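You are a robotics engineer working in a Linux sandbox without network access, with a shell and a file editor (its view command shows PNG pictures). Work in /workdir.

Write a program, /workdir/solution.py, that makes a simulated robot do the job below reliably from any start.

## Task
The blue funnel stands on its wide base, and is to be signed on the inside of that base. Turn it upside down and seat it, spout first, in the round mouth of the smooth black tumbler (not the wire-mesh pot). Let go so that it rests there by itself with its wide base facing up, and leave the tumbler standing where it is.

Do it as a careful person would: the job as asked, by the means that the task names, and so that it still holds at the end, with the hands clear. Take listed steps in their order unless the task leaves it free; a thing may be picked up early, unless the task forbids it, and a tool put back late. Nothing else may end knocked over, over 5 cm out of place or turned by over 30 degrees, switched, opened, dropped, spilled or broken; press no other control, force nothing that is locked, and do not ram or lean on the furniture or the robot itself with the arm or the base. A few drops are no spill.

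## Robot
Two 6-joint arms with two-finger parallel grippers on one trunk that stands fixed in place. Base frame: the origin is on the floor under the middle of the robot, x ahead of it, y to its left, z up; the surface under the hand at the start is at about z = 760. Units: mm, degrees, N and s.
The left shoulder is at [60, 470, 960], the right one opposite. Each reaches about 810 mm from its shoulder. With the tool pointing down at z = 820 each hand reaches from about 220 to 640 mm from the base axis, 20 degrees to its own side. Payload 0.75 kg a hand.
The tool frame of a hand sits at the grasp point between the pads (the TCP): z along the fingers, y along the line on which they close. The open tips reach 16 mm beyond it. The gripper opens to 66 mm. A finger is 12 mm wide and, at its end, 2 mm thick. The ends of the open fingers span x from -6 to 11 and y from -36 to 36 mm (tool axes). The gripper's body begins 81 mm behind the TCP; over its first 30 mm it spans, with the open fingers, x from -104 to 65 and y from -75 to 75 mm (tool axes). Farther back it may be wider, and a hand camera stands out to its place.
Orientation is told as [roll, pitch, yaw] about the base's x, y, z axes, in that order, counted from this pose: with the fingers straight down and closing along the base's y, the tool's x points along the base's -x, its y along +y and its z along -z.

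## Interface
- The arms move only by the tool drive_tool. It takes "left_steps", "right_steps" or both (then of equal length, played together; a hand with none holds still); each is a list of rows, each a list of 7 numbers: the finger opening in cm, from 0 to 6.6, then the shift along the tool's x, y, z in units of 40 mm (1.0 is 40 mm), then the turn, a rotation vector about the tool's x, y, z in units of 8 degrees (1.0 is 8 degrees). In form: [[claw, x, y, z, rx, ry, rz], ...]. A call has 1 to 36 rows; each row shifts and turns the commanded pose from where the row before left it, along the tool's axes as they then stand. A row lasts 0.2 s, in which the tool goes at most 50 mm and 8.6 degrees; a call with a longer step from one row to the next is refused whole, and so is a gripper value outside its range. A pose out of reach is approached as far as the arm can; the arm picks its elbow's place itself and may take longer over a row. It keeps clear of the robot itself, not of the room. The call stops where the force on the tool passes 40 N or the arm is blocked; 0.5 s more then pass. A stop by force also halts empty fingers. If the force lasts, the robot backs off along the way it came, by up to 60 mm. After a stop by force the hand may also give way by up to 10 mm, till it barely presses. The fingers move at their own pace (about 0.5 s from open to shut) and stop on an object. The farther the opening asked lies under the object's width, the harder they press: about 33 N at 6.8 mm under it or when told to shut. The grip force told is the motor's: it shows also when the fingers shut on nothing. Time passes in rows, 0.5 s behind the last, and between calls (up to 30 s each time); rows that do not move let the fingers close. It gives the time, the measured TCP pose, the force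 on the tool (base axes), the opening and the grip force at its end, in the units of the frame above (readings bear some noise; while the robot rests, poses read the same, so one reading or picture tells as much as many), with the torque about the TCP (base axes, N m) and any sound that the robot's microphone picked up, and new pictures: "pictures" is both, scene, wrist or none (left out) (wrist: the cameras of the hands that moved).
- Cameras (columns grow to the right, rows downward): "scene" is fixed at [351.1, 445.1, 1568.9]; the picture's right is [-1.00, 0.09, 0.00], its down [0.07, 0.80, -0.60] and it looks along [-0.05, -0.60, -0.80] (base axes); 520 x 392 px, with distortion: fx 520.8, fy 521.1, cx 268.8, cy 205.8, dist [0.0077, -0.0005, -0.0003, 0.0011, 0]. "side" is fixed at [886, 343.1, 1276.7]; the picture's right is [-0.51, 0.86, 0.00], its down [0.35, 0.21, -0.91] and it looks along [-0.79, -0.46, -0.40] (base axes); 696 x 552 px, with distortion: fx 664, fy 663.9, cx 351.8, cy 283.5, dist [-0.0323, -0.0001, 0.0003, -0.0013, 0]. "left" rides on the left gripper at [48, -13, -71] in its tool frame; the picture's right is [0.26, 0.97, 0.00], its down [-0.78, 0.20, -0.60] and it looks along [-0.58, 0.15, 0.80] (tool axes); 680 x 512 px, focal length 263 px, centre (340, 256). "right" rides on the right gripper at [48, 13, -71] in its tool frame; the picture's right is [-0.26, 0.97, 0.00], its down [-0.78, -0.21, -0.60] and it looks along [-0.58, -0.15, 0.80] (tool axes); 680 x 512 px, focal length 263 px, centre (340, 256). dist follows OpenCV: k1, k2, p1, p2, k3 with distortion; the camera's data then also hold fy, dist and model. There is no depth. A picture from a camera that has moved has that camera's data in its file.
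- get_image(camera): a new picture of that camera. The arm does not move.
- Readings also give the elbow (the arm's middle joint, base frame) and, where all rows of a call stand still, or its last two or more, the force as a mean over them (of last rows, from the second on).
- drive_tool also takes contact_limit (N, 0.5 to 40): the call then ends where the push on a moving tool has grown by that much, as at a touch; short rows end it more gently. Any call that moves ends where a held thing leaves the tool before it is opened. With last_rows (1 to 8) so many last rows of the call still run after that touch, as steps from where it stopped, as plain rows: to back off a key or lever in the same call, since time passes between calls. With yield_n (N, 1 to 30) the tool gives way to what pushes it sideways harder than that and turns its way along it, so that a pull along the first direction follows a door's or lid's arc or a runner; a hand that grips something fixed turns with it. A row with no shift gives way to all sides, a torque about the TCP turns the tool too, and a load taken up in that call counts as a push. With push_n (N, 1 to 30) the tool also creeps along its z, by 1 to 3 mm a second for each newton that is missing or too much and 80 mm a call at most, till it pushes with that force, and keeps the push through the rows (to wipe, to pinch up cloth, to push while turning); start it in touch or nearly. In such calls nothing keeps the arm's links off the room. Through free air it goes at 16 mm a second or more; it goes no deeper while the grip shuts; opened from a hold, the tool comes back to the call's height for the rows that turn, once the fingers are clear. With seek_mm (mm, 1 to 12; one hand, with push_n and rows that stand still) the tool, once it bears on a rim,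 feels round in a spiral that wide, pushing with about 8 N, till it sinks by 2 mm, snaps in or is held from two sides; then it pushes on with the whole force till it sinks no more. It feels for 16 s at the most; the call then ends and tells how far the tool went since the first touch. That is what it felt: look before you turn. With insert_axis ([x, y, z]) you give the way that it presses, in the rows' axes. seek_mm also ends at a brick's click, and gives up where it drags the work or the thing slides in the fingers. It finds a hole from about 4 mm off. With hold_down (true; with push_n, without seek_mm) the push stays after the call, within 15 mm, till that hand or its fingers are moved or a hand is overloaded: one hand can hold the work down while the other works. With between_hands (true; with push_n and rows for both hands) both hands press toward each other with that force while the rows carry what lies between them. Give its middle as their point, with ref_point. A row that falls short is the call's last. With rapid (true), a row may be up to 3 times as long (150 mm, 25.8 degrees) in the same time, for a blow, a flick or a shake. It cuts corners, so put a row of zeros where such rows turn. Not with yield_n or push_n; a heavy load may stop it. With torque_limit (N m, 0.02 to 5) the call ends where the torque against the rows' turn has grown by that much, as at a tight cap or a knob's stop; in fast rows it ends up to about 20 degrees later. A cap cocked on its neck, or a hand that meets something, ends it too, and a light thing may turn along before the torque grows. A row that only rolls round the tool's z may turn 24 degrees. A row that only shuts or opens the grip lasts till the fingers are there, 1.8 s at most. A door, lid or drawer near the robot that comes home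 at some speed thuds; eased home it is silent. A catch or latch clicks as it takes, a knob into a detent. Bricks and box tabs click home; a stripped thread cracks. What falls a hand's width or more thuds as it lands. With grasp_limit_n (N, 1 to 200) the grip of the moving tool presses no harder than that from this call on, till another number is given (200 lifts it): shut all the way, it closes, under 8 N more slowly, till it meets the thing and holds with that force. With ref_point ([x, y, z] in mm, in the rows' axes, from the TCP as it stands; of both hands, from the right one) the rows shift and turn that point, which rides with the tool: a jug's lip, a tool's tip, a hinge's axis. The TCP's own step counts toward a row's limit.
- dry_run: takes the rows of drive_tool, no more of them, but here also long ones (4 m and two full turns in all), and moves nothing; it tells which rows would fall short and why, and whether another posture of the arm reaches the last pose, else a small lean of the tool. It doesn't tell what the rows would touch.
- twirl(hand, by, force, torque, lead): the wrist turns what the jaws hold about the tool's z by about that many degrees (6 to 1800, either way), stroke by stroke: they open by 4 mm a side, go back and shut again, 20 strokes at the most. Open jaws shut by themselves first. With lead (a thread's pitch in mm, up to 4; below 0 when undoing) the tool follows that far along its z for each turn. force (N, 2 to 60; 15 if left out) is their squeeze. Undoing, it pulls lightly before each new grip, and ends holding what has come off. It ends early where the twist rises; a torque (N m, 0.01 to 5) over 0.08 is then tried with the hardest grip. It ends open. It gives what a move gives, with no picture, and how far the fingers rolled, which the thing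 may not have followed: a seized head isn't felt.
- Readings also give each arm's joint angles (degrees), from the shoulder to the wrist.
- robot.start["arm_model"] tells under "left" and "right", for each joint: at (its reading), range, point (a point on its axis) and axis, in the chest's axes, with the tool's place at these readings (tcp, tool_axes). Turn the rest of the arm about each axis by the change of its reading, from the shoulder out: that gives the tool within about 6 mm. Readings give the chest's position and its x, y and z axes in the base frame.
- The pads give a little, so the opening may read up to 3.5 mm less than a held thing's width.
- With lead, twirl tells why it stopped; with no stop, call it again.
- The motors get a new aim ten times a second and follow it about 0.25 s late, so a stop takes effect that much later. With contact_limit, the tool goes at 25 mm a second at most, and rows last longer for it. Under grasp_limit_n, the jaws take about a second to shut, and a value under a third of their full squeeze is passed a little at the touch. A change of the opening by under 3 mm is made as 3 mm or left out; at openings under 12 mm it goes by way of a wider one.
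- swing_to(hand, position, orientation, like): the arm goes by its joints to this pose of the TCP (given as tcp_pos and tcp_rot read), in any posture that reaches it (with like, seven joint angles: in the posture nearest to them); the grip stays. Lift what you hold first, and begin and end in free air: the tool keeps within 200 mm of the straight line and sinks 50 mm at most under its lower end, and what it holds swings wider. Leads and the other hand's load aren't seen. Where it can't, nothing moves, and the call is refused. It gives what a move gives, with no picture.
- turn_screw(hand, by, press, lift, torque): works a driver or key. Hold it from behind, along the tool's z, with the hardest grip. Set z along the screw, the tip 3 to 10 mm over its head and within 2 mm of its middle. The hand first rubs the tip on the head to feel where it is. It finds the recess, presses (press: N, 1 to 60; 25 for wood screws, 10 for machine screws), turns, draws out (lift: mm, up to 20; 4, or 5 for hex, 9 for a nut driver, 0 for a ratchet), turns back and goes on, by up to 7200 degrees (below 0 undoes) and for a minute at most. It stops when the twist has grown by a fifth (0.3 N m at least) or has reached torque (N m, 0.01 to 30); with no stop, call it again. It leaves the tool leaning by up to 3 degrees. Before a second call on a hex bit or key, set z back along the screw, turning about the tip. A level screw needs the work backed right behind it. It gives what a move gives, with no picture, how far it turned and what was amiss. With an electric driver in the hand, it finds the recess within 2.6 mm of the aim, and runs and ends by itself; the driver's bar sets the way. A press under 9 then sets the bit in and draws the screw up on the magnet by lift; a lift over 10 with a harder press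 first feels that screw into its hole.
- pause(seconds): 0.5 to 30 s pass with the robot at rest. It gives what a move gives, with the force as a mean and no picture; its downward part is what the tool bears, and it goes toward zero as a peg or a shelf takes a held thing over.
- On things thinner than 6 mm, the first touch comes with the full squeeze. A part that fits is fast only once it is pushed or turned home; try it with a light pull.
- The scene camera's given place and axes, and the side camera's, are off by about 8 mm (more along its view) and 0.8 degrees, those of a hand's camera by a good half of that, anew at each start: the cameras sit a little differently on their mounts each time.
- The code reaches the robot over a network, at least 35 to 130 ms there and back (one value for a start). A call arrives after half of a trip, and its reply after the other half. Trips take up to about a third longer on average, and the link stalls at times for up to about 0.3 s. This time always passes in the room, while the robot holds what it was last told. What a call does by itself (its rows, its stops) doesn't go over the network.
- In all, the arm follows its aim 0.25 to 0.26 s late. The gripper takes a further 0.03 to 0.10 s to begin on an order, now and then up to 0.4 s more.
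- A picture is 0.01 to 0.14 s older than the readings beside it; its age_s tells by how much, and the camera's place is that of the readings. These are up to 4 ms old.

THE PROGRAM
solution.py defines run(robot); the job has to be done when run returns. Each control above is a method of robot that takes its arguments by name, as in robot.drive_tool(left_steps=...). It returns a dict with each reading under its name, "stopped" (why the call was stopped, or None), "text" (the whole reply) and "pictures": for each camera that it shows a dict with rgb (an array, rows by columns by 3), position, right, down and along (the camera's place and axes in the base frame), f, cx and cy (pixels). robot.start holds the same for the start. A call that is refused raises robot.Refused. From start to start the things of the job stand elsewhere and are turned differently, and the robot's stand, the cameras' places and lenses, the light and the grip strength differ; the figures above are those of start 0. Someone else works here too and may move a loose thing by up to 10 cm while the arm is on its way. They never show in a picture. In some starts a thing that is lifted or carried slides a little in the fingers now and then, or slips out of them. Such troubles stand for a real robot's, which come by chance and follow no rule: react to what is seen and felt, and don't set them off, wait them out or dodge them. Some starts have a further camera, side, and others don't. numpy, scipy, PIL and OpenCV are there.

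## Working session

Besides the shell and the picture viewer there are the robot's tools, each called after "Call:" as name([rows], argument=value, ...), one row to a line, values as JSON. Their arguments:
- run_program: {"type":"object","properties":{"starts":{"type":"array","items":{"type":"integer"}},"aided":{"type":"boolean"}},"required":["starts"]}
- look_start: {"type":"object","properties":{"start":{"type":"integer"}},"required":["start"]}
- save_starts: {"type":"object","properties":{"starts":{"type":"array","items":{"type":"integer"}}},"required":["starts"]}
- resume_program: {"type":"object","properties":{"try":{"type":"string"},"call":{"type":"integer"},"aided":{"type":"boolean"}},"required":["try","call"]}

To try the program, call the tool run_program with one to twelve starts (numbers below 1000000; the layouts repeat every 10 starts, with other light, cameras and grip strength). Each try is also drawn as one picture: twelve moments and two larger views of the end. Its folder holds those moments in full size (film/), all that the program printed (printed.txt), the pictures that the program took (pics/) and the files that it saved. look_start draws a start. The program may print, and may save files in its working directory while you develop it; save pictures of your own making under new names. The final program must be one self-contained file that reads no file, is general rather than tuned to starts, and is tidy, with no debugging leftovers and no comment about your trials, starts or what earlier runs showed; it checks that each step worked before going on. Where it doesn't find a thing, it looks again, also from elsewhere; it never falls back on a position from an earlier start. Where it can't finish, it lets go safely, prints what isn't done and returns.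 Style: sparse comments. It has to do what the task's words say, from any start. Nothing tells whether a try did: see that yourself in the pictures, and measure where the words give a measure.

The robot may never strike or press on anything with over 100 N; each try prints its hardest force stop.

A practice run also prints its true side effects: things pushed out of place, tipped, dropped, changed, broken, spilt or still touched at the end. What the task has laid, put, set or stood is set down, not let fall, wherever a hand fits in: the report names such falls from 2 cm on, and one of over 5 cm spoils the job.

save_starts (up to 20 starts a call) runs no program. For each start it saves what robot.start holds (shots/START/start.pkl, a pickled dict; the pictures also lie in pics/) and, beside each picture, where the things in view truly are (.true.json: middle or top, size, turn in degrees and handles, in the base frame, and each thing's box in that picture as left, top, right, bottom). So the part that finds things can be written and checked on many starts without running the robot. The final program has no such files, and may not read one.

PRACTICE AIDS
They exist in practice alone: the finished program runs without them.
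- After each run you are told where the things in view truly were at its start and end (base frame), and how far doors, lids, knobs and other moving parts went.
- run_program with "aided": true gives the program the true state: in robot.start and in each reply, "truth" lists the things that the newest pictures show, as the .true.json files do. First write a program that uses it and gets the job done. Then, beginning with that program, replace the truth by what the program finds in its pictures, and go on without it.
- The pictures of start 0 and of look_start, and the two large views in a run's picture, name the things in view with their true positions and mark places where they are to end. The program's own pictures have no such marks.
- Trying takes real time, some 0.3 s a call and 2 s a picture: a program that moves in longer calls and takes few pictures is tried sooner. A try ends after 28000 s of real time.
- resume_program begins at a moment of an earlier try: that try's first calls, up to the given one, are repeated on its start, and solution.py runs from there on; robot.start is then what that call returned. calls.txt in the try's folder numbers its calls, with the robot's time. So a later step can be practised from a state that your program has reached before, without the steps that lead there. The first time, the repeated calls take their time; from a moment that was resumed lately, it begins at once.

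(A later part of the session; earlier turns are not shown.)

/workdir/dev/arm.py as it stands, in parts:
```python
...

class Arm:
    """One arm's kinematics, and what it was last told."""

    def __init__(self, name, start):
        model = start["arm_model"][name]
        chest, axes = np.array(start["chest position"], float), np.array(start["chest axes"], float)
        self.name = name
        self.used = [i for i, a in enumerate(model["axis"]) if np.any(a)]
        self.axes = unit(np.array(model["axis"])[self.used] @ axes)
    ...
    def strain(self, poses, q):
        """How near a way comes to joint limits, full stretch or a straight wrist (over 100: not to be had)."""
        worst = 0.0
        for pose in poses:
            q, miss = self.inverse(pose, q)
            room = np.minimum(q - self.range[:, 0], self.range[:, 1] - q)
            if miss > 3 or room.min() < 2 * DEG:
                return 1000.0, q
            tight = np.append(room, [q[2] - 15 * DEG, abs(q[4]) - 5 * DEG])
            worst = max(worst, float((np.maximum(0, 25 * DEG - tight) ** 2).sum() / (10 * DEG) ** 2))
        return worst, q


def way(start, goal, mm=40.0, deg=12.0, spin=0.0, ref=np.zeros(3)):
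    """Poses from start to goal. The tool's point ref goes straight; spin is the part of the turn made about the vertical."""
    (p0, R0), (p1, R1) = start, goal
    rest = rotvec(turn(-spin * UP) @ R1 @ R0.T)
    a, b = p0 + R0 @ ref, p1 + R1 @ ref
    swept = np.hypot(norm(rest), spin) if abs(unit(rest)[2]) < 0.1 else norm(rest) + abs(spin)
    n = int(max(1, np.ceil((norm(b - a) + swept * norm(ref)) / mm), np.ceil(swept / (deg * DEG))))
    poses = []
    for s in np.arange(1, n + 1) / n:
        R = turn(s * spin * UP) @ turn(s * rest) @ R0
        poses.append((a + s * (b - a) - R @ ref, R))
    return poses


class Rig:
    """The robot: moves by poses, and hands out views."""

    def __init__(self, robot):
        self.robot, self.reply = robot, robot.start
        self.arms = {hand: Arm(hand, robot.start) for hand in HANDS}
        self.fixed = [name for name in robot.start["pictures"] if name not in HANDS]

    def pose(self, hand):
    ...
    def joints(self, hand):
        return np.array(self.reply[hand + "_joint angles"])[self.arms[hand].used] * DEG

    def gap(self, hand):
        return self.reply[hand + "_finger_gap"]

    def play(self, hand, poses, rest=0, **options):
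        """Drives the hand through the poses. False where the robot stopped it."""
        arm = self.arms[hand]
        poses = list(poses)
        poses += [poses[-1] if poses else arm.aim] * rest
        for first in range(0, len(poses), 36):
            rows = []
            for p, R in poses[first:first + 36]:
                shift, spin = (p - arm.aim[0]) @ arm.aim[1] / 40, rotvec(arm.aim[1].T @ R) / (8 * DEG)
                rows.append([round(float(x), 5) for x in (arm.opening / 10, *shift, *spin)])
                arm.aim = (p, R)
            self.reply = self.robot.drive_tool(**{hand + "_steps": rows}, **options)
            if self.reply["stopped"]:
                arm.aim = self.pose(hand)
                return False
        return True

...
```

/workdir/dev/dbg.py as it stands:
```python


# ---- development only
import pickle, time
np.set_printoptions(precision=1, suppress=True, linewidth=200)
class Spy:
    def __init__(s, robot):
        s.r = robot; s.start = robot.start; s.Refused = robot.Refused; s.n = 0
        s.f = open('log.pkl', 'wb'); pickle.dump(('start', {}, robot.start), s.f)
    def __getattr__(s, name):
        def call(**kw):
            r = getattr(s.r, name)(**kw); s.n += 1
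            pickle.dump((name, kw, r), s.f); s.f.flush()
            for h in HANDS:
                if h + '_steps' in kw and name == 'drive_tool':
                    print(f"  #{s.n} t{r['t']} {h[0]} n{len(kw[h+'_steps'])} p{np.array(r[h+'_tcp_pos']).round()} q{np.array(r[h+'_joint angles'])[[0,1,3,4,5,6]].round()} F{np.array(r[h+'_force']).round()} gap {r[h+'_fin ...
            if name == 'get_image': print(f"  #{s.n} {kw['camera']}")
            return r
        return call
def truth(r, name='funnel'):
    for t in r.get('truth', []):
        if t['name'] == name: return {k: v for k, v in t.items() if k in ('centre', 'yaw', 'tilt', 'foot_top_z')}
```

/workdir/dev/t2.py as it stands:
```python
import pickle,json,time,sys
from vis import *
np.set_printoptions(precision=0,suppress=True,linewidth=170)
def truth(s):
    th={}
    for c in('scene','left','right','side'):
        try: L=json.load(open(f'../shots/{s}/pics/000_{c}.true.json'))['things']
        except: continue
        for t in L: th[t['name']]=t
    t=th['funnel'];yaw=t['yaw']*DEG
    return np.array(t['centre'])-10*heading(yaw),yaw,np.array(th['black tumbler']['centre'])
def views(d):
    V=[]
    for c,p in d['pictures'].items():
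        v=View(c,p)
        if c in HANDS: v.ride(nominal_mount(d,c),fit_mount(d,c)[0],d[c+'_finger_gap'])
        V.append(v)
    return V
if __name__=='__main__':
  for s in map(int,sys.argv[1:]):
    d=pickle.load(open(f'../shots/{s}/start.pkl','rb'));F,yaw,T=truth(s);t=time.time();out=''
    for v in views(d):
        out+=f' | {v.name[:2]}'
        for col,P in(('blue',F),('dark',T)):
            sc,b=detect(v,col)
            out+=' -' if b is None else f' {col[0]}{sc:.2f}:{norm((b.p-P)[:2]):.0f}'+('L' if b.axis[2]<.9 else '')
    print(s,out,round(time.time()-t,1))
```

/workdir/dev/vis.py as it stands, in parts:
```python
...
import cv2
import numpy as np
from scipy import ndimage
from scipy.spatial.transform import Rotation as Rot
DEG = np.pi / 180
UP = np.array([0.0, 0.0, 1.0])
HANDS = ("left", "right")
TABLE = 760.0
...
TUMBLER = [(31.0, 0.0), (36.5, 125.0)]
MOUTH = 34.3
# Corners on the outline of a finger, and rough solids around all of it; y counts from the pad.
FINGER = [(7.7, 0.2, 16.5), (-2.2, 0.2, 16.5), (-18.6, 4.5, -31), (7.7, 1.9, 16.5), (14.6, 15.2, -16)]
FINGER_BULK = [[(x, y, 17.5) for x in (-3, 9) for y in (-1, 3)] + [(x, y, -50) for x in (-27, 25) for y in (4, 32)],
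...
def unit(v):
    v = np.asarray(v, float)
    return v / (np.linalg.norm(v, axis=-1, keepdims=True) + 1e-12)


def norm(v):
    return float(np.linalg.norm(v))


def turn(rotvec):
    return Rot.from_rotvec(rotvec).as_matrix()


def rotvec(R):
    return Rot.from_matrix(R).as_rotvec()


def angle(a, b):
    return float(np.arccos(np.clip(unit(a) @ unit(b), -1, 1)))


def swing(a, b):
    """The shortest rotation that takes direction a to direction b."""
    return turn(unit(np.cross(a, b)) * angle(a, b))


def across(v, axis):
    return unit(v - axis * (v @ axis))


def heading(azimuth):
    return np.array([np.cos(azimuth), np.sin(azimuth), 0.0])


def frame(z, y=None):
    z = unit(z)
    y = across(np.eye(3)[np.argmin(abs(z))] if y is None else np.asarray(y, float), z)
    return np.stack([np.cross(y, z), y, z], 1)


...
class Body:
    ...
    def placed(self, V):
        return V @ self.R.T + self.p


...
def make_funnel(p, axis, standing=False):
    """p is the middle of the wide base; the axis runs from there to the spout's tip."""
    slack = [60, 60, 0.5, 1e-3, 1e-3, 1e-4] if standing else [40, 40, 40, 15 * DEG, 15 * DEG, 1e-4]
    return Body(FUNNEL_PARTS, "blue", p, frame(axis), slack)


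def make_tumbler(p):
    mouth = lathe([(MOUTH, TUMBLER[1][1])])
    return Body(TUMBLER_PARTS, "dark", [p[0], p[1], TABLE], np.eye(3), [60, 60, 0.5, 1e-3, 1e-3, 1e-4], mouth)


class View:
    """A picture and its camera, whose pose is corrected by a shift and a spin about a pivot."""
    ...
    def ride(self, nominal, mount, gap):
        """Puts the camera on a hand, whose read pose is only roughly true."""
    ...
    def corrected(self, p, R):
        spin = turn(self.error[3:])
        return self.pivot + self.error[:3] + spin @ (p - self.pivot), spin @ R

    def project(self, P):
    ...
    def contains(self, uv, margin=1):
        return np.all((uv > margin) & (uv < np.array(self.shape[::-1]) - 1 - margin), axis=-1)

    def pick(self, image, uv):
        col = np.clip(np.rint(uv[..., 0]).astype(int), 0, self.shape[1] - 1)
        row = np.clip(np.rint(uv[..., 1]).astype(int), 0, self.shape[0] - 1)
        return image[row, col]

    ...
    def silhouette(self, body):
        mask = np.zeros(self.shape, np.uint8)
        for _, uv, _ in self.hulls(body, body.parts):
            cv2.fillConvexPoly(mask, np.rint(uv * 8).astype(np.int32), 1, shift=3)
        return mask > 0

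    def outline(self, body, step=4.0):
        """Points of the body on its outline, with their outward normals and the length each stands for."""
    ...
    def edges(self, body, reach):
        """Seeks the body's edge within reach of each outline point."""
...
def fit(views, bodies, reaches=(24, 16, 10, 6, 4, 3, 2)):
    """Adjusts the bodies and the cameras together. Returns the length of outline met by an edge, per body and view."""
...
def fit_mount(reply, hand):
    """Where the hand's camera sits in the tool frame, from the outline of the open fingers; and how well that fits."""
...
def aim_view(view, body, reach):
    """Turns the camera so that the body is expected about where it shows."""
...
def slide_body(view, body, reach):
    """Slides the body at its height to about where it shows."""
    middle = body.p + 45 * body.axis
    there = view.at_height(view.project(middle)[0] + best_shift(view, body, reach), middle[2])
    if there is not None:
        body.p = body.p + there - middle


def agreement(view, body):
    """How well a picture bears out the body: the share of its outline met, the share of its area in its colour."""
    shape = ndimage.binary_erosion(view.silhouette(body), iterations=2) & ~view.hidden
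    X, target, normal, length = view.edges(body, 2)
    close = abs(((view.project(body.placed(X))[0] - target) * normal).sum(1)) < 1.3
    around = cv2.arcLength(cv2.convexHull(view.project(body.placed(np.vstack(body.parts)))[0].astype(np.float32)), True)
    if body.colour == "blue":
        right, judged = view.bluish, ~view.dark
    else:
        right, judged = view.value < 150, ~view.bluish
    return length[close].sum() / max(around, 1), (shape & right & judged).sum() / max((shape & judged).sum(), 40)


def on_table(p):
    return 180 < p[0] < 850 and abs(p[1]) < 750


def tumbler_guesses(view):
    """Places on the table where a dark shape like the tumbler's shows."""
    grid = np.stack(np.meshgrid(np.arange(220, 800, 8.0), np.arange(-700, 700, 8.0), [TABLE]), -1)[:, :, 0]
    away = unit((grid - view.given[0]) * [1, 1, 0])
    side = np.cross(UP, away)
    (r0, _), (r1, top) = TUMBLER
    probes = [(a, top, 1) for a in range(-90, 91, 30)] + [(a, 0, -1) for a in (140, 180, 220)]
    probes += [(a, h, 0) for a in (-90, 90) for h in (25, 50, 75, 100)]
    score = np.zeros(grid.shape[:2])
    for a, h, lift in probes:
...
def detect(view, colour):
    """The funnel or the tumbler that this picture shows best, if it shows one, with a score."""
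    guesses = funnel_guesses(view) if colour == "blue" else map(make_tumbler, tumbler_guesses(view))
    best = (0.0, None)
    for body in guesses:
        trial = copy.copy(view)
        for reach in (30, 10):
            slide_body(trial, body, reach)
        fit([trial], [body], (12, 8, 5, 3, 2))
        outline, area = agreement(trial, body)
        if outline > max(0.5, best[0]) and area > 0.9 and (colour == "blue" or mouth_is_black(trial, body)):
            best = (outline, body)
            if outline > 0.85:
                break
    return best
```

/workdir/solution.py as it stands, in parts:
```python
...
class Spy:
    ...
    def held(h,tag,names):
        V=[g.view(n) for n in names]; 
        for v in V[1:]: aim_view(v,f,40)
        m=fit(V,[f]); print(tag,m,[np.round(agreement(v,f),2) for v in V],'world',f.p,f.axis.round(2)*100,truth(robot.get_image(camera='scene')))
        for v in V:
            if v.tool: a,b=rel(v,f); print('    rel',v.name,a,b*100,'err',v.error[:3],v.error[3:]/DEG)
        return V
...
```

View /workdir/pics/v.png

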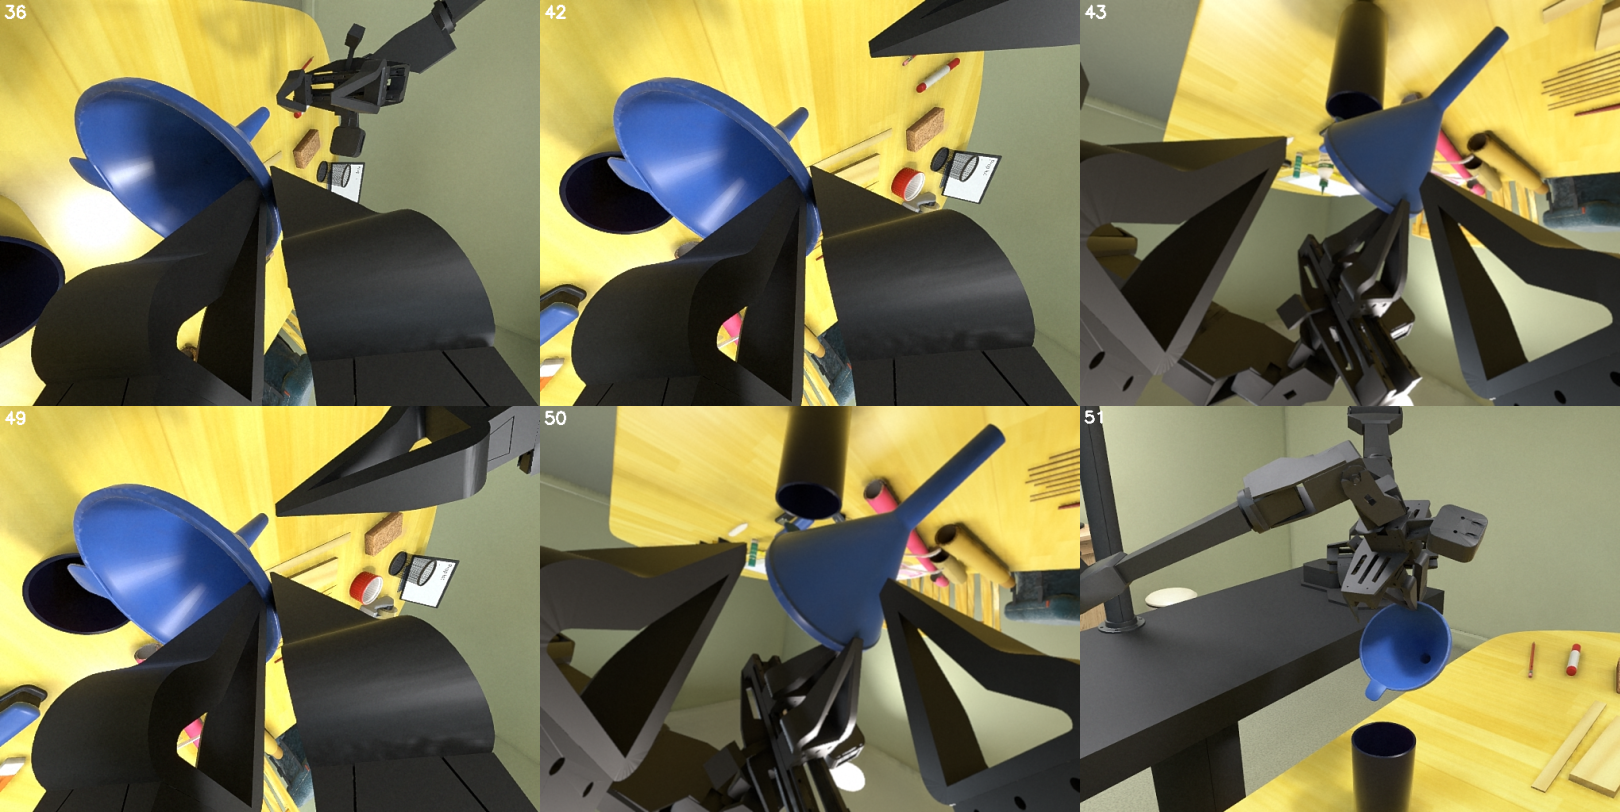

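```bash
cd /workdir/dev; python3 - <<'E'
s=open('vis.py').read()
old=s[s.index("def agreement(view, body):"):s.index("def on_table(p):")]
new='''def agreement(view, body):
    """How well a picture bears out the body.

    Gives the share of the whole outline that an edge meets, that share of the outline in sight,
    and the share of the area that has a fitting colour.
    """
    _, at, _, whole = view.outline(body)
    X, target, normal, length = view.edges(body, 2)
    met = length[abs(((view.project(body.placed(X))[0] - target) * normal).sum(1)) < 1.3].sum()
    corners = view.project(body.placed(np.vstack(body.parts)))[0].astype(np.float32)
    around = cv2.arcLength(cv2.convexHull(corners), True)
    shape = ndimage.binary_erosion(view.silhouette(body), iterations=2) & ~view.hidden
    if body.colour == "blue":
        right = view.dull if (shape & view.blue).sum() > 0.3 * (shape & ~view.dark).sum() else view.blue
    else:
        right = view.bluish | (view.value < 170)
    in_sight = whole[~view.pick(view.hidden, at)].sum()
    return met / max(around, 1), met / max(in_sight, 1), (shape & right).sum() / max(shape.sum(), 40)


def borne_out(view, body):
    whole, in_sight, area = agreement(view, body)
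    return whole > 0.25 and in_sight > 0.5 and area > 0.85


'''
s=s.replace(old,new)
s=s.replace("outline, area = agreement(trial, body)","outline, _, area = agreement(trial, body)")
s+='''

def tab_direction(view, funnel):
    """Which way the flat tab stands out from the rim."""
    body = ndimage.binary_dilation(view.silhouette(funnel), iterations=1)
    score = np.where(body | view.hidden, 0.4, np.where(view.bluish, 1.0, 0.3 * view.dull))
    patch = np.array([(r, s, 1.0) for r in (62, 66, 70, 74) for s in (-7, 0, 7)])
    spins = [turn(a * UP) for a in np.arange(72) * 5 * DEG]
    uv = view.project(funnel.placed(np.array([patch @ S.T for S in spins])))[0]
    best = np.argmax(np.where(view.contains(uv), view.pick(score, uv), 0.4).mean(1))
    return funnel.R @ spins[best][:, 0]
'''
s=s.replace('''MOUTH = 34.3
''','''MOUTH = 34.3
SEAT = 161.0  # height of the seated funnel's wide base over the table
''').replace('''import numpy as np
''','''import numpy as np
''',1)
open('vis.py','w').write(s)

s=open('arm.py').read()
old=s[s.index("def way("):s.index("class Rig:")]
new='''def way(start, goal, mm=50.0, deg=15.0, ref=np.zeros(3)):
    """Poses from start to goal, on which the tool's point ref goes straight."""
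    (p0, R0), (p1, R1) = start, goal
    spin = rotvec(R1 @ R0.T)
    a, b = p0 + R0 @ ref, p1 + R1 @ ref
    n = int(max(1, np.ceil((norm(b - a) + norm(spin) * norm(ref)) / mm), np.ceil(norm(spin) / (deg * DEG))))
    poses = []
    for s in np.arange(1, n + 1) / n:
        R = turn(s * spin) @ R0
        poses.append((a + s * (b - a) - R @ ref, R))
    return poses


def route(start, goals, **steps):
    return [pose for a, b in zip([start] + goals, goals) for pose in way(a, b, **steps)]


class Trouble(Exception):
    """A step did not work."""


'''
s=s.replace(old,new)
old=s[s.index("    def play("):]
new='''    def strain(self, hand, goals, ref=np.zeros(3)):
        arm = self.arms[hand]
        return arm.strain(route(arm.aim, goals, ref=ref), self.joints(hand))

    def easiest(self, hand, options, ref=np.zeros(3)):
        """Of (cost, goals) options, the goals that suit the arm best."""
        best = (OUT_OF_REACH, None)
        for cost, goals in sorted(options, key=lambda option: option[0]):
            if cost < best[0]:
                cost += self.strain(hand, goals, ref)
                best = min(best, (cost, goals), key=lambda option: option[0])
        if best[1] is None:
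            raise Trouble(f"out of the {hand} arm's reach")
        return best[1]

    def play(self, hand, poses, rest):
        arm = self.arms[hand]
        poses = poses + [poses[-1] if poses else arm.aim] * rest
        for first in range(0, len(poses), 36):
            rows = []
            for p, R in poses[first:first + 36]:
                shift, spin = (p - arm.aim[0]) @ arm.aim[1] / 40, rotvec(arm.aim[1].T @ R) / (8 * DEG)
                rows.append([round(float(x), 5) for x in (arm.opening / 10, *shift, *spin)])
                arm.aim = (p, R)
            self.reply = self.robot.drive_tool(**{hand + "_steps": rows})
            if self.reply["stopped"]:
                arm.aim = self.pose(hand)
                raise Trouble(f"the {hand} arm stopped: {self.reply['stopped']}")

    def go(self, hand, goals, mm=30.0, deg=6.5, ref=np.zeros(3)):
        self.play(hand, route(self.arms[hand].aim, goals, mm=mm, deg=deg, ref=ref), 1)

    def nudge(self, hand, shift, spin=np.eye(3), mm=10.0):
        """Moves the command by a shift and a turn in base axes, so that the joints' lag carries over."""
        p, R = self.arms[hand].aim
        self.go(hand, [(p + shift, spin @ R)], mm, 4.0)

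    def grip(self, hand, opening):
        self.arms[hand].opening = opening
        self.play(hand, [], 2)

    def view(self, name, reply=None):
        reply = reply or self.robot.get_image(camera=name)
        view = View(name, reply["pictures"][name])
        if name in HANDS:
            view.ride(self.arms[name].nominal, self.arms[name].mount, self.gap(name))
        return view
'''
s=s.replace(old,new)
s=s.replace("return 1000.0, q","return OUT_OF_REACH").replace("return worst, q","return worst").replace(" (over 100: not to be had)","")
s=s.replace("class Arm:","OUT_OF_REACH = 1000.0\n\n\nclass Arm:")
open('arm.py','w').write(s)
E
cat > job.py <<'E'


# ---------------------------------------------------------------- the job

OPEN = 66.0
PAD = np.array([2.7, 0.0, 0.0])  # middle of the pads in the tool frame
SPOUT_GRIP = 96.0  # height of the pads over the wide base
RIM_SLANT = 31 * DEG  # between the fingers on the rim and the funnel's axis
PASS_HEIGHT = TABLE + 230
CARRY_HEIGHT = TABLE + 285  # of the wide base, with the spout's tip over the tumbler's rim


def other(hand):
    return HANDS[hand == "left"]


def side(hand):
    return 1.0 if hand == "left" else -1.0


def level(v):
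    return v * [1, 1, 0]


def backed(pose, distance):
    return pose[0] - distance * pose[1][:, 2], pose[1]


def raised(pose, height):
    return pose[0] + height * UP, pose[1]


def spout_grip(funnel, R):
    return funnel.p + SPOUT_GRIP * funnel.axis - R @ PAD, R


def rim_grip(funnel, outward, flip):
    """The tool pose with a finger on either face of the wall, at the rim in that direction."""
    a, u = funnel.axis, across(outward, funnel.axis)
    R = frame(a * np.cos(RIM_SLANT) - u * np.sin(RIM_SLANT), flip * u)
    return funnel.p + 51.5 * u + 10.5 * a - R @ PAD, R


class Job:
    def __init__(self, robot):
        self.rig = Rig(robot)
        self.funnel = self.tumbler = self.tab = None
        self.holder = self.held = None  # the hand that holds the funnel, and the funnel's pose in its tool frame
        self.errors = {}  # each camera's last correction
        self.tools = {}  # each hand's pose as last seen

    # ---- seeing

    def calibrate(self):
        rig = self.rig
        for hand, arm in rig.arms.items():
            reply = rig.robot.start
            for x in (None, 400, 480):
                if x:
                    arm.opening = OPEN
                    self.park(hand, x)
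                    reply = dict(rig.reply, pictures=rig.robot.get_image(camera=hand)["pictures"])
                mount, met = fit_mount(reply, hand)
                if met > 380:
                    arm.mount = mount
                    break

    def view(self, name, reply=None):
        view = self.rig.view(name, reply)
        view.error = self.errors.get(name, view.error)
        return view

    def keep(self, views):
        for view in views:
            self.errors[view.name] = view.error
            if view.tool:
                self.tools[view.name] = view.corrected(*view.tool)
            if view.name == self.holder:
                p, R = self.tools[view.name]
                self.held = ((self.funnel.p - p) @ R, self.funnel.axis @ R)

    def search(self, colour, hands, views):
        """Finds the funnel or the tumbler in these views, else from further places with these hands."""
        def best(views):
            found = [(*detect(view, colour), view) for view in views]
            found = [f for f in found if f[1] is not None]
            if not found:
                return None
            votes = lambda f: f[0] + sum(g[0] for g in found if norm(level(g[1].p - f[1].p)) < 60)
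            _, body, view = max(found, key=votes)
            if colour == "blue":
                self.tab = tab_direction(view, body)
            return body

        body = best(views)
        for x, y, lean in ((380, 200, 0), (430, 170, 20), (300, 170, 0), (380, 380, 10), (450, 330, 30)):
            for hand in hands:
                if body is None:
                    self.park(hand, x, y, lean * DEG)
                    body = best([self.view(name) for name in [hand] + self.rig.fixed])
        if body is None:
            raise Trouble("the funnel is not to be seen" if colour == "blue" else "the tumbler is not to be seen")
        return body

    def follow(self, view, expected, reaches=(40, 90)):
        """The funnel, fitted in a hand's view near where it is expected."""
        start = view.error
        for reach in reaches:
            funnel, view.error = copy.copy(expected), start
            if reach:
                aim_view(view, funnel, reach)
            fit([view], [funnel], (24, 16, 10, 6, 4, 3, 2) if reach else (10, 6, 4, 3, 2))
            if borne_out(view, funnel):
                self.funnel = funnel
                self.keep([view])
                return
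        raise Trouble(f"the {view.name} hand's camera does not show the funnel where it should be")

    def check_hold(self):
        """Makes sure that the funnel is still in the hand, and sees how it sits there."""
        if self.rig.gap(self.holder) < 1.2:
            raise Trouble("the funnel is not in the fingers")
        view = self.view(self.holder)
        p, R = view.corrected(*view.tool)
        self.follow(view, make_funnel(p + R @ self.held[0], R @ self.held[1]), (0, 25, 70))
        return view

    def look_at_seat(self, watcher):
        """Fits funnel and tumbler together in every view that bears them out. False if the tumbler is not there."""
        views = [self.check_hold()] if self.holder else []
        watch = self.view(watcher)
        funnel, tumbler = make_funnel(self.funnel.p, self.funnel.axis), make_tumbler(self.tumbler.p)
        aim_view(watch, funnel, 50)
        fit(views + [watch], [funnel])
        if not borne_out(watch, funnel):
            raise Trouble("the watching hand's camera does not show the funnel")
        slide_body(watch, tumbler, 30)
        fit([watch], [funnel, tumbler], (12, 8, 5, 3, 2))
        if not borne_out(watch, tumbler):
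            return False
        fit(views + [watch], [funnel, tumbler], (16, 8, 5, 3, 2))
        views.append(watch)
        for name in self.rig.fixed:
            view, f, t = self.view(name), copy.copy(funnel), copy.copy(tumbler)
            aim_view(view, t, 20)
            f.slack = t.slack = np.array([1, 1, 1, 0.01, 0.01, 1e-4])
            fit([view], [f, t], (6, 4, 3, 2))
            if borne_out(view, f) and borne_out(view, t):
                views.append(view)
        fit(views, [funnel, tumbler], (4, 3, 2, 2))
        self.funnel, self.tumbler = funnel, tumbler
        self.keep(views)
        return True

    # ---- moving

    def park(self, hand, x=380, y=260, lean=0.0):
        """Takes an empty hand up and to its own side, looking at the table."""
        p, R = self.rig.arms[hand].aim
        goal = (np.array([x, side(hand) * y, TABLE + 320]), frame(heading(0) * np.sin(lean) - UP * np.cos(lean), [0, 1, 0]))
        inward = unit(level(self.rig.arms[hand].shoulder - p))
        rise = max(0.0, TABLE + 260 - p[2])
        options = []
        for pull in (0, 60, 120):
            clear = (p + rise * UP + pull * inward, R)
            options.append((pull / 100, [clear, goal]))
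            for roll in (-120 * DEG, 120 * DEG):
                half = way(clear, goal, 1e4, 1e4)[0][0] / 2 + clear[0] / 2
                options.append((3 + pull / 100, [clear, (half, swing(R[:, 2], -UP) @ R @ turn(roll * UP)), goal]))
        self.rig.go(hand, self.rig.easiest(hand, options))

    def approach(self, hand, grip, distances, tolerance):
        """Closes in on the pose grip(funnel) along the fingers, looking and correcting at each distance."""
        rig = self.rig
        for distance in list(distances) + [0, 0, 0, None]:
            before = self.funnel
            self.follow(self.view(hand), before)
            self.tab = swing(before.axis, self.funnel.axis) @ self.tab
            (p, R), (goal, G) = self.tools[hand], grip(self.funnel)
            miss = (goal - p) @ G
            if np.all(abs(miss) < (tolerance if distance is not None else 2 * np.array(tolerance))):
                return
            if distance is None or (miss[2] < 35 and norm(miss[:2]) > 22):
                break
            if norm(miss[:2]) > 20:
                rig.nudge(hand, G[:, :2] @ miss[:2], G @ R.T, 20)
                p, R = p + G[:, :2] @ miss[:2], G
            rig.nudge(hand, goal - distance * G[:, 2] - p, G @ R.T)
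        raise Trouble(f"the {hand} hand does not line up with the funnel")

    def take(self, hand, widths):
        self.rig.grip(hand, 0.0)
        if not widths[0] < self.rig.gap(hand) < widths[1]:
            self.rig.grip(hand, OPEN)
            raise Trouble(f"the {hand} hand missed its grip")

    def hold_with(self, hand):
        p, R = self.tools[hand]
        self.holder, self.held = hand, ((self.funnel.p - p) @ R, self.funnel.axis @ R)
        self.held_tab = self.tab @ R

    def holding_pose(self, p, axis, spin):
        """The tool pose that puts the held funnel's base at p and its axis that way, spun about it."""
        R = self.rig.arms[self.holder].aim[1]
        R = turn(spin * axis) @ swing(R @ self.held[1], axis) @ R
        return p - R @ self.held[0], R

    def carry(self, options):
        hand = self.holder
        self.rig.go(hand, self.rig.easiest(hand, options, self.held[0]), 25.0, 6.0, self.held[0])
        self.check_hold()

    def lift(self, height):
        """Raises the held funnel's base to that height, drawing it in where the arm would be stretched."""
        arm = self.rig.arms[self.holder]
        rise = max(0.0, height - self.funnel.p[2])
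        first, inward = raised(arm.aim, min(rise, 25.0)), unit(level(arm.shoulder - arm.aim[0]))
        self.carry([(pull / 15, [first, (arm.aim[0] + rise * UP + pull * inward, arm.aim[1])]) for pull in (0, 30, 60, 100)])

    # ---- steps

    def pick_by_spout(self, hand):
        rig = self.rig
        out = unit(level(self.funnel.p - rig.arms[hand].shoulder))
        options = []
        for lean in np.array([0, 10, 20, 30, 40]) * DEG:
            grip = spout_grip(self.funnel, frame(out * np.sin(lean) - UP * np.cos(lean), np.cross(UP, out)))
            options.append((lean / (8 * DEG), [backed(grip, 110), grip]))
        above, (_, R) = rig.easiest(hand, options)
        rig.go(hand, [above])
        view = self.view(hand)
        self.follow(view, self.funnel)
        self.tab = tab_direction(view, self.funnel)
        self.approach(hand, lambda funnel: spout_grip(funnel, R), (55, 28), [2.5, 4.0, 5.0])
        self.take(hand, (9, 24))
        self.hold_with(hand)
        self.lift(TABLE + 155)

    def pass_over(self):
        """Holds the funnel out with its wide base to the other hand, which takes it by the top of its rim."""
        rig, giver = self.rig, self.holder
        taker, axis = other(giver), side(giver) * heading(90 * DEG)

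        def rim_ways(funnel):
            grips = [rim_grip(funnel, UP, flip) for flip in (1, -1)]
            return [(1.0 - grip[1][1, 1] * 0 + float(grip[1][0, 0] > 0), [backed(grip, 100), grip]) for grip in grips]

        options = []
        for x in (400, 440, 480):
            for y in (-60, 0, 60, 110):
                p = np.array([x, side(giver) * y, PASS_HEIGHT])
                cost = min(cost + rig.strain(taker, goals) for cost, goals in rim_ways(make_funnel(p, axis)))
                cost += max(0, 170 - norm(level(p - self.tumbler.p))) / 40 + max(0, self.tumbler.p[0] - x) / 30
                for spin in np.arange(-150, 151, 15) * DEG:
                    pose = self.holding_pose(p, axis, spin)
                    if angle(pose[1] @ self.held_tab, UP) > 55 * DEG:
                        options.append((cost + 3 * (1 - abs(pose[1][2, 1])) + 0.3 * abs(spin), [pose]))
        self.carry(options)
        self.tab = self.tools[giver][1] @ self.held_tab
        standoff, (_, R) = rig.easiest(taker, rim_ways(self.funnel))
        rig.go(taker, [backed(standoff, 40), standoff])
        self.check_hold()
        flip = np.sign(R[2, 1])
        self.funnel = make_funnel(self.funnel.p, self.funnel.axis)
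        self.approach(taker, lambda funnel: rim_grip(funnel, UP, flip), (50, 22), [6.0, 2.5, 3.5])
        self.take(taker, (1.5, 10))
        self.hold_with(taker)
        self.check_hold()
        rig.grip(giver, OPEN)
        rig.nudge(giver, -70 * rig.pose(giver)[1][:, 2], mm=15)
        self.park(giver)
        self.check_hold()

    def pick_by_rim(self):
        """Takes a funnel that lies on its side, or sits askew in the tumbler."""
        rig, funnel = self.rig, self.funnel
        top = across(UP + 0.05 * heading(0), funnel.axis)
        options = {hand: [] for hand in HANDS}
        for spin in np.arange(-180, 180, 15) * DEG:
            outward = turn(spin * funnel.axis) @ top
            for flip in (1, -1):
                grip = rim_grip(funnel, outward, flip)
                if grip[1][2, 2] < -0.6 and grip[0][2] > TABLE + 65 and angle(outward, self.tab) > 45 * DEG:
                    for hand in HANDS:
                        far = max(0, norm(level(self.tumbler.p - rig.arms[hand].shoulder)) - 600) / 10
                        goals = [raised(backed(grip, 100), 40), backed(grip, 100), grip]
                        options[hand].append((far + 5 * (1 + grip[1][2, 2]) + rig.strain(hand, goals), hand, goals, outward, flip))
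        cost, hand, goals, outward, flip = min(options["left"] + options["right"], key=lambda o: o[0], default=[OUT_OF_REACH] * 5)
        if cost >= OUT_OF_REACH:
            raise Trouble("the funnel lies out of reach")
        rig.go(hand, goals[:2])
        self.approach(hand, lambda funnel: rim_grip(funnel, outward, flip), (50, 22), [6.0, 2.5, 3.5])
        self.take(hand, (1.5, 10))
        self.hold_with(hand)

    def hover(self):
        """Brings the funnel, spout down, over the tumbler."""
        self.lift(CARRY_HEIGHT)
        p = np.append(self.tumbler.p[:2], CARRY_HEIGHT)
        options = []
        for spin in np.arange(-180, 180, 15) * DEG:
            over, seated = (self.holding_pose(q, -UP, spin) for q in (p, self.tumbler.p + SEAT * UP))
            options.append((0.3 * abs(spin), [over, seated]))
        hand = self.holder
        self.carry([(0, self.rig.easiest(hand, options, self.held[0])[:1])])

    def watch(self, hand):
        """Sets the free hand's camera to see the tumbler's mouth and the funnel from the side."""
        arm, target = self.rig.arms[hand], self.tumbler.p + 150 * UP
        out = unit(level(target - arm.shoulder))
        options = []
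        for distance in (270, 330, 400):
            for swerve in np.array([0, 15, -15, 30, -30]) * DEG:
                for dip in np.array([28, 36]) * DEG:
                    ahead = turn(swerve * UP) @ out
                    sight, z = (ahead * np.cos(d) - UP * np.sin(d) for d in (dip, dip + 20 * DEG))
                    R = frame(z, np.cross(UP, ahead))
                    cost = (distance - 270) / 30 + abs(swerve) * 2 + (dip - 28 * DEG) * 5
                    options.append((cost, [(target - distance * sight - R @ arm.mount[0], R)]))
        self.rig.go(hand, self.rig.easiest(hand, options))

    def seat(self):
        rig, hand = self.rig, self.holder
        watcher = other(hand)
        for _ in range(3):
            self.hover()
            self.watch(watcher)
            if self.look_at_seat(watcher):
                break
            self.tumbler = self.search("dark", [watcher], [self.view(name) for name in list(HANDS) + rig.fixed])
            self.park(watcher)
        else:
            raise Trouble("the tumbler is not to be seen from close by")
        heights = [100, 60, 25, 11, 1]
        for _ in range(12):
            off = self.funnel.p - self.tumbler.p - SEAT * UP
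            aside, tilt = norm(off[:2]), angle(self.funnel.axis, -UP)
            print('seat', off, tilt / DEG, self.held[0], self.held[1] * 100)
            if off[2] < 3.5 and aside < 3 and tilt < 4 * DEG:
                break
            lower = [h for h in heights if h < off[2] - 4 or h == heights[-1]]
            height = lower[0] if aside + 60 * tilt < 5 + 0.5 * lower[0] else min(max(off[2], 11), heights[0])
            (p, R), S = self.tools[hand], swing(self.funnel.axis, -UP)
            rig.nudge(hand, self.tumbler.p + (SEAT + height) * UP - S @ R @ self.held[0] - p, S, 8.0)
            if not self.look_at_seat(watcher):
                raise Trouble("the tumbler is no longer where it was")
        else:
            raise Trouble("the funnel does not line up with the tumbler")
        rig.grip(hand, 22.0)
        self.holder = None
        rig.nudge(hand, -60 * self.tools[hand][1][:, 2])
        rig.arms[hand].opening = OPEN
        self.park(hand)
        return watcher

    def is_seated(self, watcher):
        if not self.look_at_seat(watcher):
            raise Trouble("the tumbler is no longer where it was")
        off = self.funnel.p - self.tumbler.p - SEAT * UP
        print('final', off, angle(self.funnel.axis, -UP) / DEG)
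        return angle(self.funnel.axis, -UP) < 9 * DEG and abs(off[2]) < 6

    def run(self):
        rig = self.rig
        views = [self.view(name, rig.robot.start) for name in rig.robot.start["pictures"]]
        self.calibrate()
        views = [self.view(name, rig.robot.start) for name in rig.robot.start["pictures"]]
        self.tumbler = self.search("dark", HANDS, views)
        self.funnel = self.search("blue", HANDS, views)
        reach = lambda hand, body: norm(level(body.p - rig.arms[hand].shoulder))
        giver = min(HANDS, key=lambda hand: max(reach(hand, self.funnel) / 620, reach(other(hand), self.tumbler) / 700))
        self.park(other(giver))
        self.pick_by_spout(giver)
        self.pass_over()
        watcher = self.seat()
        print(self.is_seated(watcher))
        self.park(watcher)


def run(robot):
    Job(robot).run()
E
cat > wrap.py <<'E'
_run = run
def run(robot):
    spy = Spy(robot)
    try: _run(spy)
    finally:
        r = robot.get_image(camera='scene'); r2 = robot.get_image(camera='left')
        print('TRUTH', truth(r) or truth(r2), truth(r, 'black tumbler'), 'cpu', round(time.process_time()))
E
cat vis.py arm.py job.py dbg.py wrap.py > ../solution.py; python3 t2.py 2 6 10
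```

```text
2  | sc b0.98:17 d0.67:15 | ri - d1.05:19 | le b0.98:19 - | si b1.03:5 d0.77:3 2.6
6  | sc b0.97:15 - | ri b0.90:9 d0.76:8 | le b0.94:7 - | si b0.67:6 d0.94:4 1.4
10  | sc b0.70:21 d0.74:8 | ri - d0.67:7 | le b0.88:8 d0.52:2 | si b0.98:13 d1.11:13 2.2
```

Call:
run_program(starts=[2], aided=true)

```text
start 2: the program crashed; ended at 64 s after 63 calls; force stops 0; side effects: funnel is still touched; funnel does not stay where it was left; picture: runs/006_start2/film.png
truly, at the start (base frame, mm): funnel middle [473.0, 220.0, 822.0], turned 114.0 degrees; black tumbler middle [480.0, -50.0, 823.0], turned 90.0 degrees
truly, at the end (base frame, mm): funnel middle [486.0, -51.0, 926.0], turned -20.0 degrees; black tumbler middle [480.0, -50.0, 823.0], turned 90.0 degrees; stapler arm middle [635.0, -279.0, 801.0], turned to -0.0 degrees (shut 0.0, open 9.0); stapler middle [635.0, -280.0, 776.0], turned 98.0 degrees; binder clip handle middle [712.0, -189.0, 779.0], turned to -0.0 degrees (shut 0.0, open 42.0); binder clip middle [714.0, -189.0, 767.0], turned 110.0 degrees; spare slat middle [605.0, 270.0, 762.0], turned 91.0 degrees; binder clip middle [754.0, -216.0, 767.0], turned -170.0 degrees; scrap board middle [665.0, 270.0, 766.0], turned 88.0 degrees
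truly, parts that move: stapler arm turns from 0 (shut) to 9 (open) degrees: -0 at the start, -0 to -0 on the way, -0 at the end; binder clip handle turns from 0 (shut) to 42 (open) degrees: -0 at the start, -0 to -0 on the way, -0 at the end
 
  #37 right
  #38 t51.2 r n26 p[ 442.  -97. 1021.] q[ 45.  17.  80.  -3.  56. -84.] F[16. 16.  3.] gap 4.2/22.0  
  #39 right
  #40 t54.4 l n12 p[ 394.   65. 1018.] q[50.  8. 98.  2. 32. -4.] F[ 2. -3.  7.] gap 65.8/0.0  
  #41 right
  #42 left
  #43 scene
  #44 side
seat [ -2.4  -9.6 108.1] 6.781002087891838 [ -3.7 -53.4   1.9] [11.5 43.7 89.2]
  #45 t56.5 r n3 p[ 441.  -87. 1021.] q[ 44.  16.  81.   6.  52. -88.] F[10. 10.  6.] gap 4.2/21.5  
  #46 right
  #47 left
  #48 scene
  #49 side
seat [ -0.7  -1.  108. ] 1.8482498164611985 [  1.3 -53.8   4.7] [ 3.6 52.1 85.3]
  #50 t58.5 r n2 p[ 443.  -87. 1018.] q[ 44.  16.  81.   3.  52. -87.] F[8. 4. 5.] gap 4.2/22.1  
  #51 right
  #52 left
  #53 scene
  #54 side
seat [  4.6  -3.5 104.7] 3.0493498051521817 [  4.3 -53.5  15.4] [-1.1 53.2 84.6]
  #55 t60.6 r n2 p[ 439.  -85. 1013.] q[ 46.  16.  82.  -2.  51. -84.] F[3. 3. 2.] gap 4.2/22.0  
  #56 right
  #57 left
  #58 scene
  #59 side
seat [ -6.6   3.9 102.6] 5.482312252627226 [ -4.4 -55.2   2. ] [ 6.7 49.1 86.9]
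  #60 t63.7 r n7 p[441. -86. 980.] q[ 44.  18.  86.   7.  46. -88.] F[2. 2. 8.] gap 4.2/22.6  
  #61 right
TRUTH {'centre': [486.0, -51.0, 926.0], 'yaw': -20.0, 'tilt': 179, 'foot_top_z': [862.0, 991.0]} {'centre': [480.0, -50.0, 823.0], 'yaw': 90.0, 'tilt': 0, 'foot_top_z': [760.0, 885.0]} cpu 9
Traceback (most recent call last):
  File "solution.py", line 1002, in run
    try: _run(spy)
         ~~~~^^^^^
  File "solution.py", line 976, in run
    Job(robot).run()
    ~~~~~~~~~~~~~~^^
  File "solution.py", line 970, in run
    watcher = self.seat()
  File "solution.py", line 940, in seat
    if not self.look_at_seat(watcher):
           ~~~~~~~~~~~~~~~~~^^^^^^^^^
  File "solution.py", line 725, in look_at_seat
    views = [self.check_hold()] if self.holder else []
             ~~~~~~~~~~~~~~~^^
  File "solution.py", line 720, in check_hold
    self.follow(view, make_funnel(p + R @ self.held[0], R @ self.held[1]), (0, 25, 70))
    ~~~~~~~~~~~^^^^^^^^^^^^^^^^^^^^^^^^^^^^^^^^^^^^^^^^^^^^^^^^^^^^^^^^^^^^^^^^^^^^^^^^
  File "solution.py", line 712, in follow
    raise Trouble(f"the {view.name} hand's camera does not show the funnel where it should be")
<run_path>.Trouble: the right hand's camera does not show the funnel where it should be
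```

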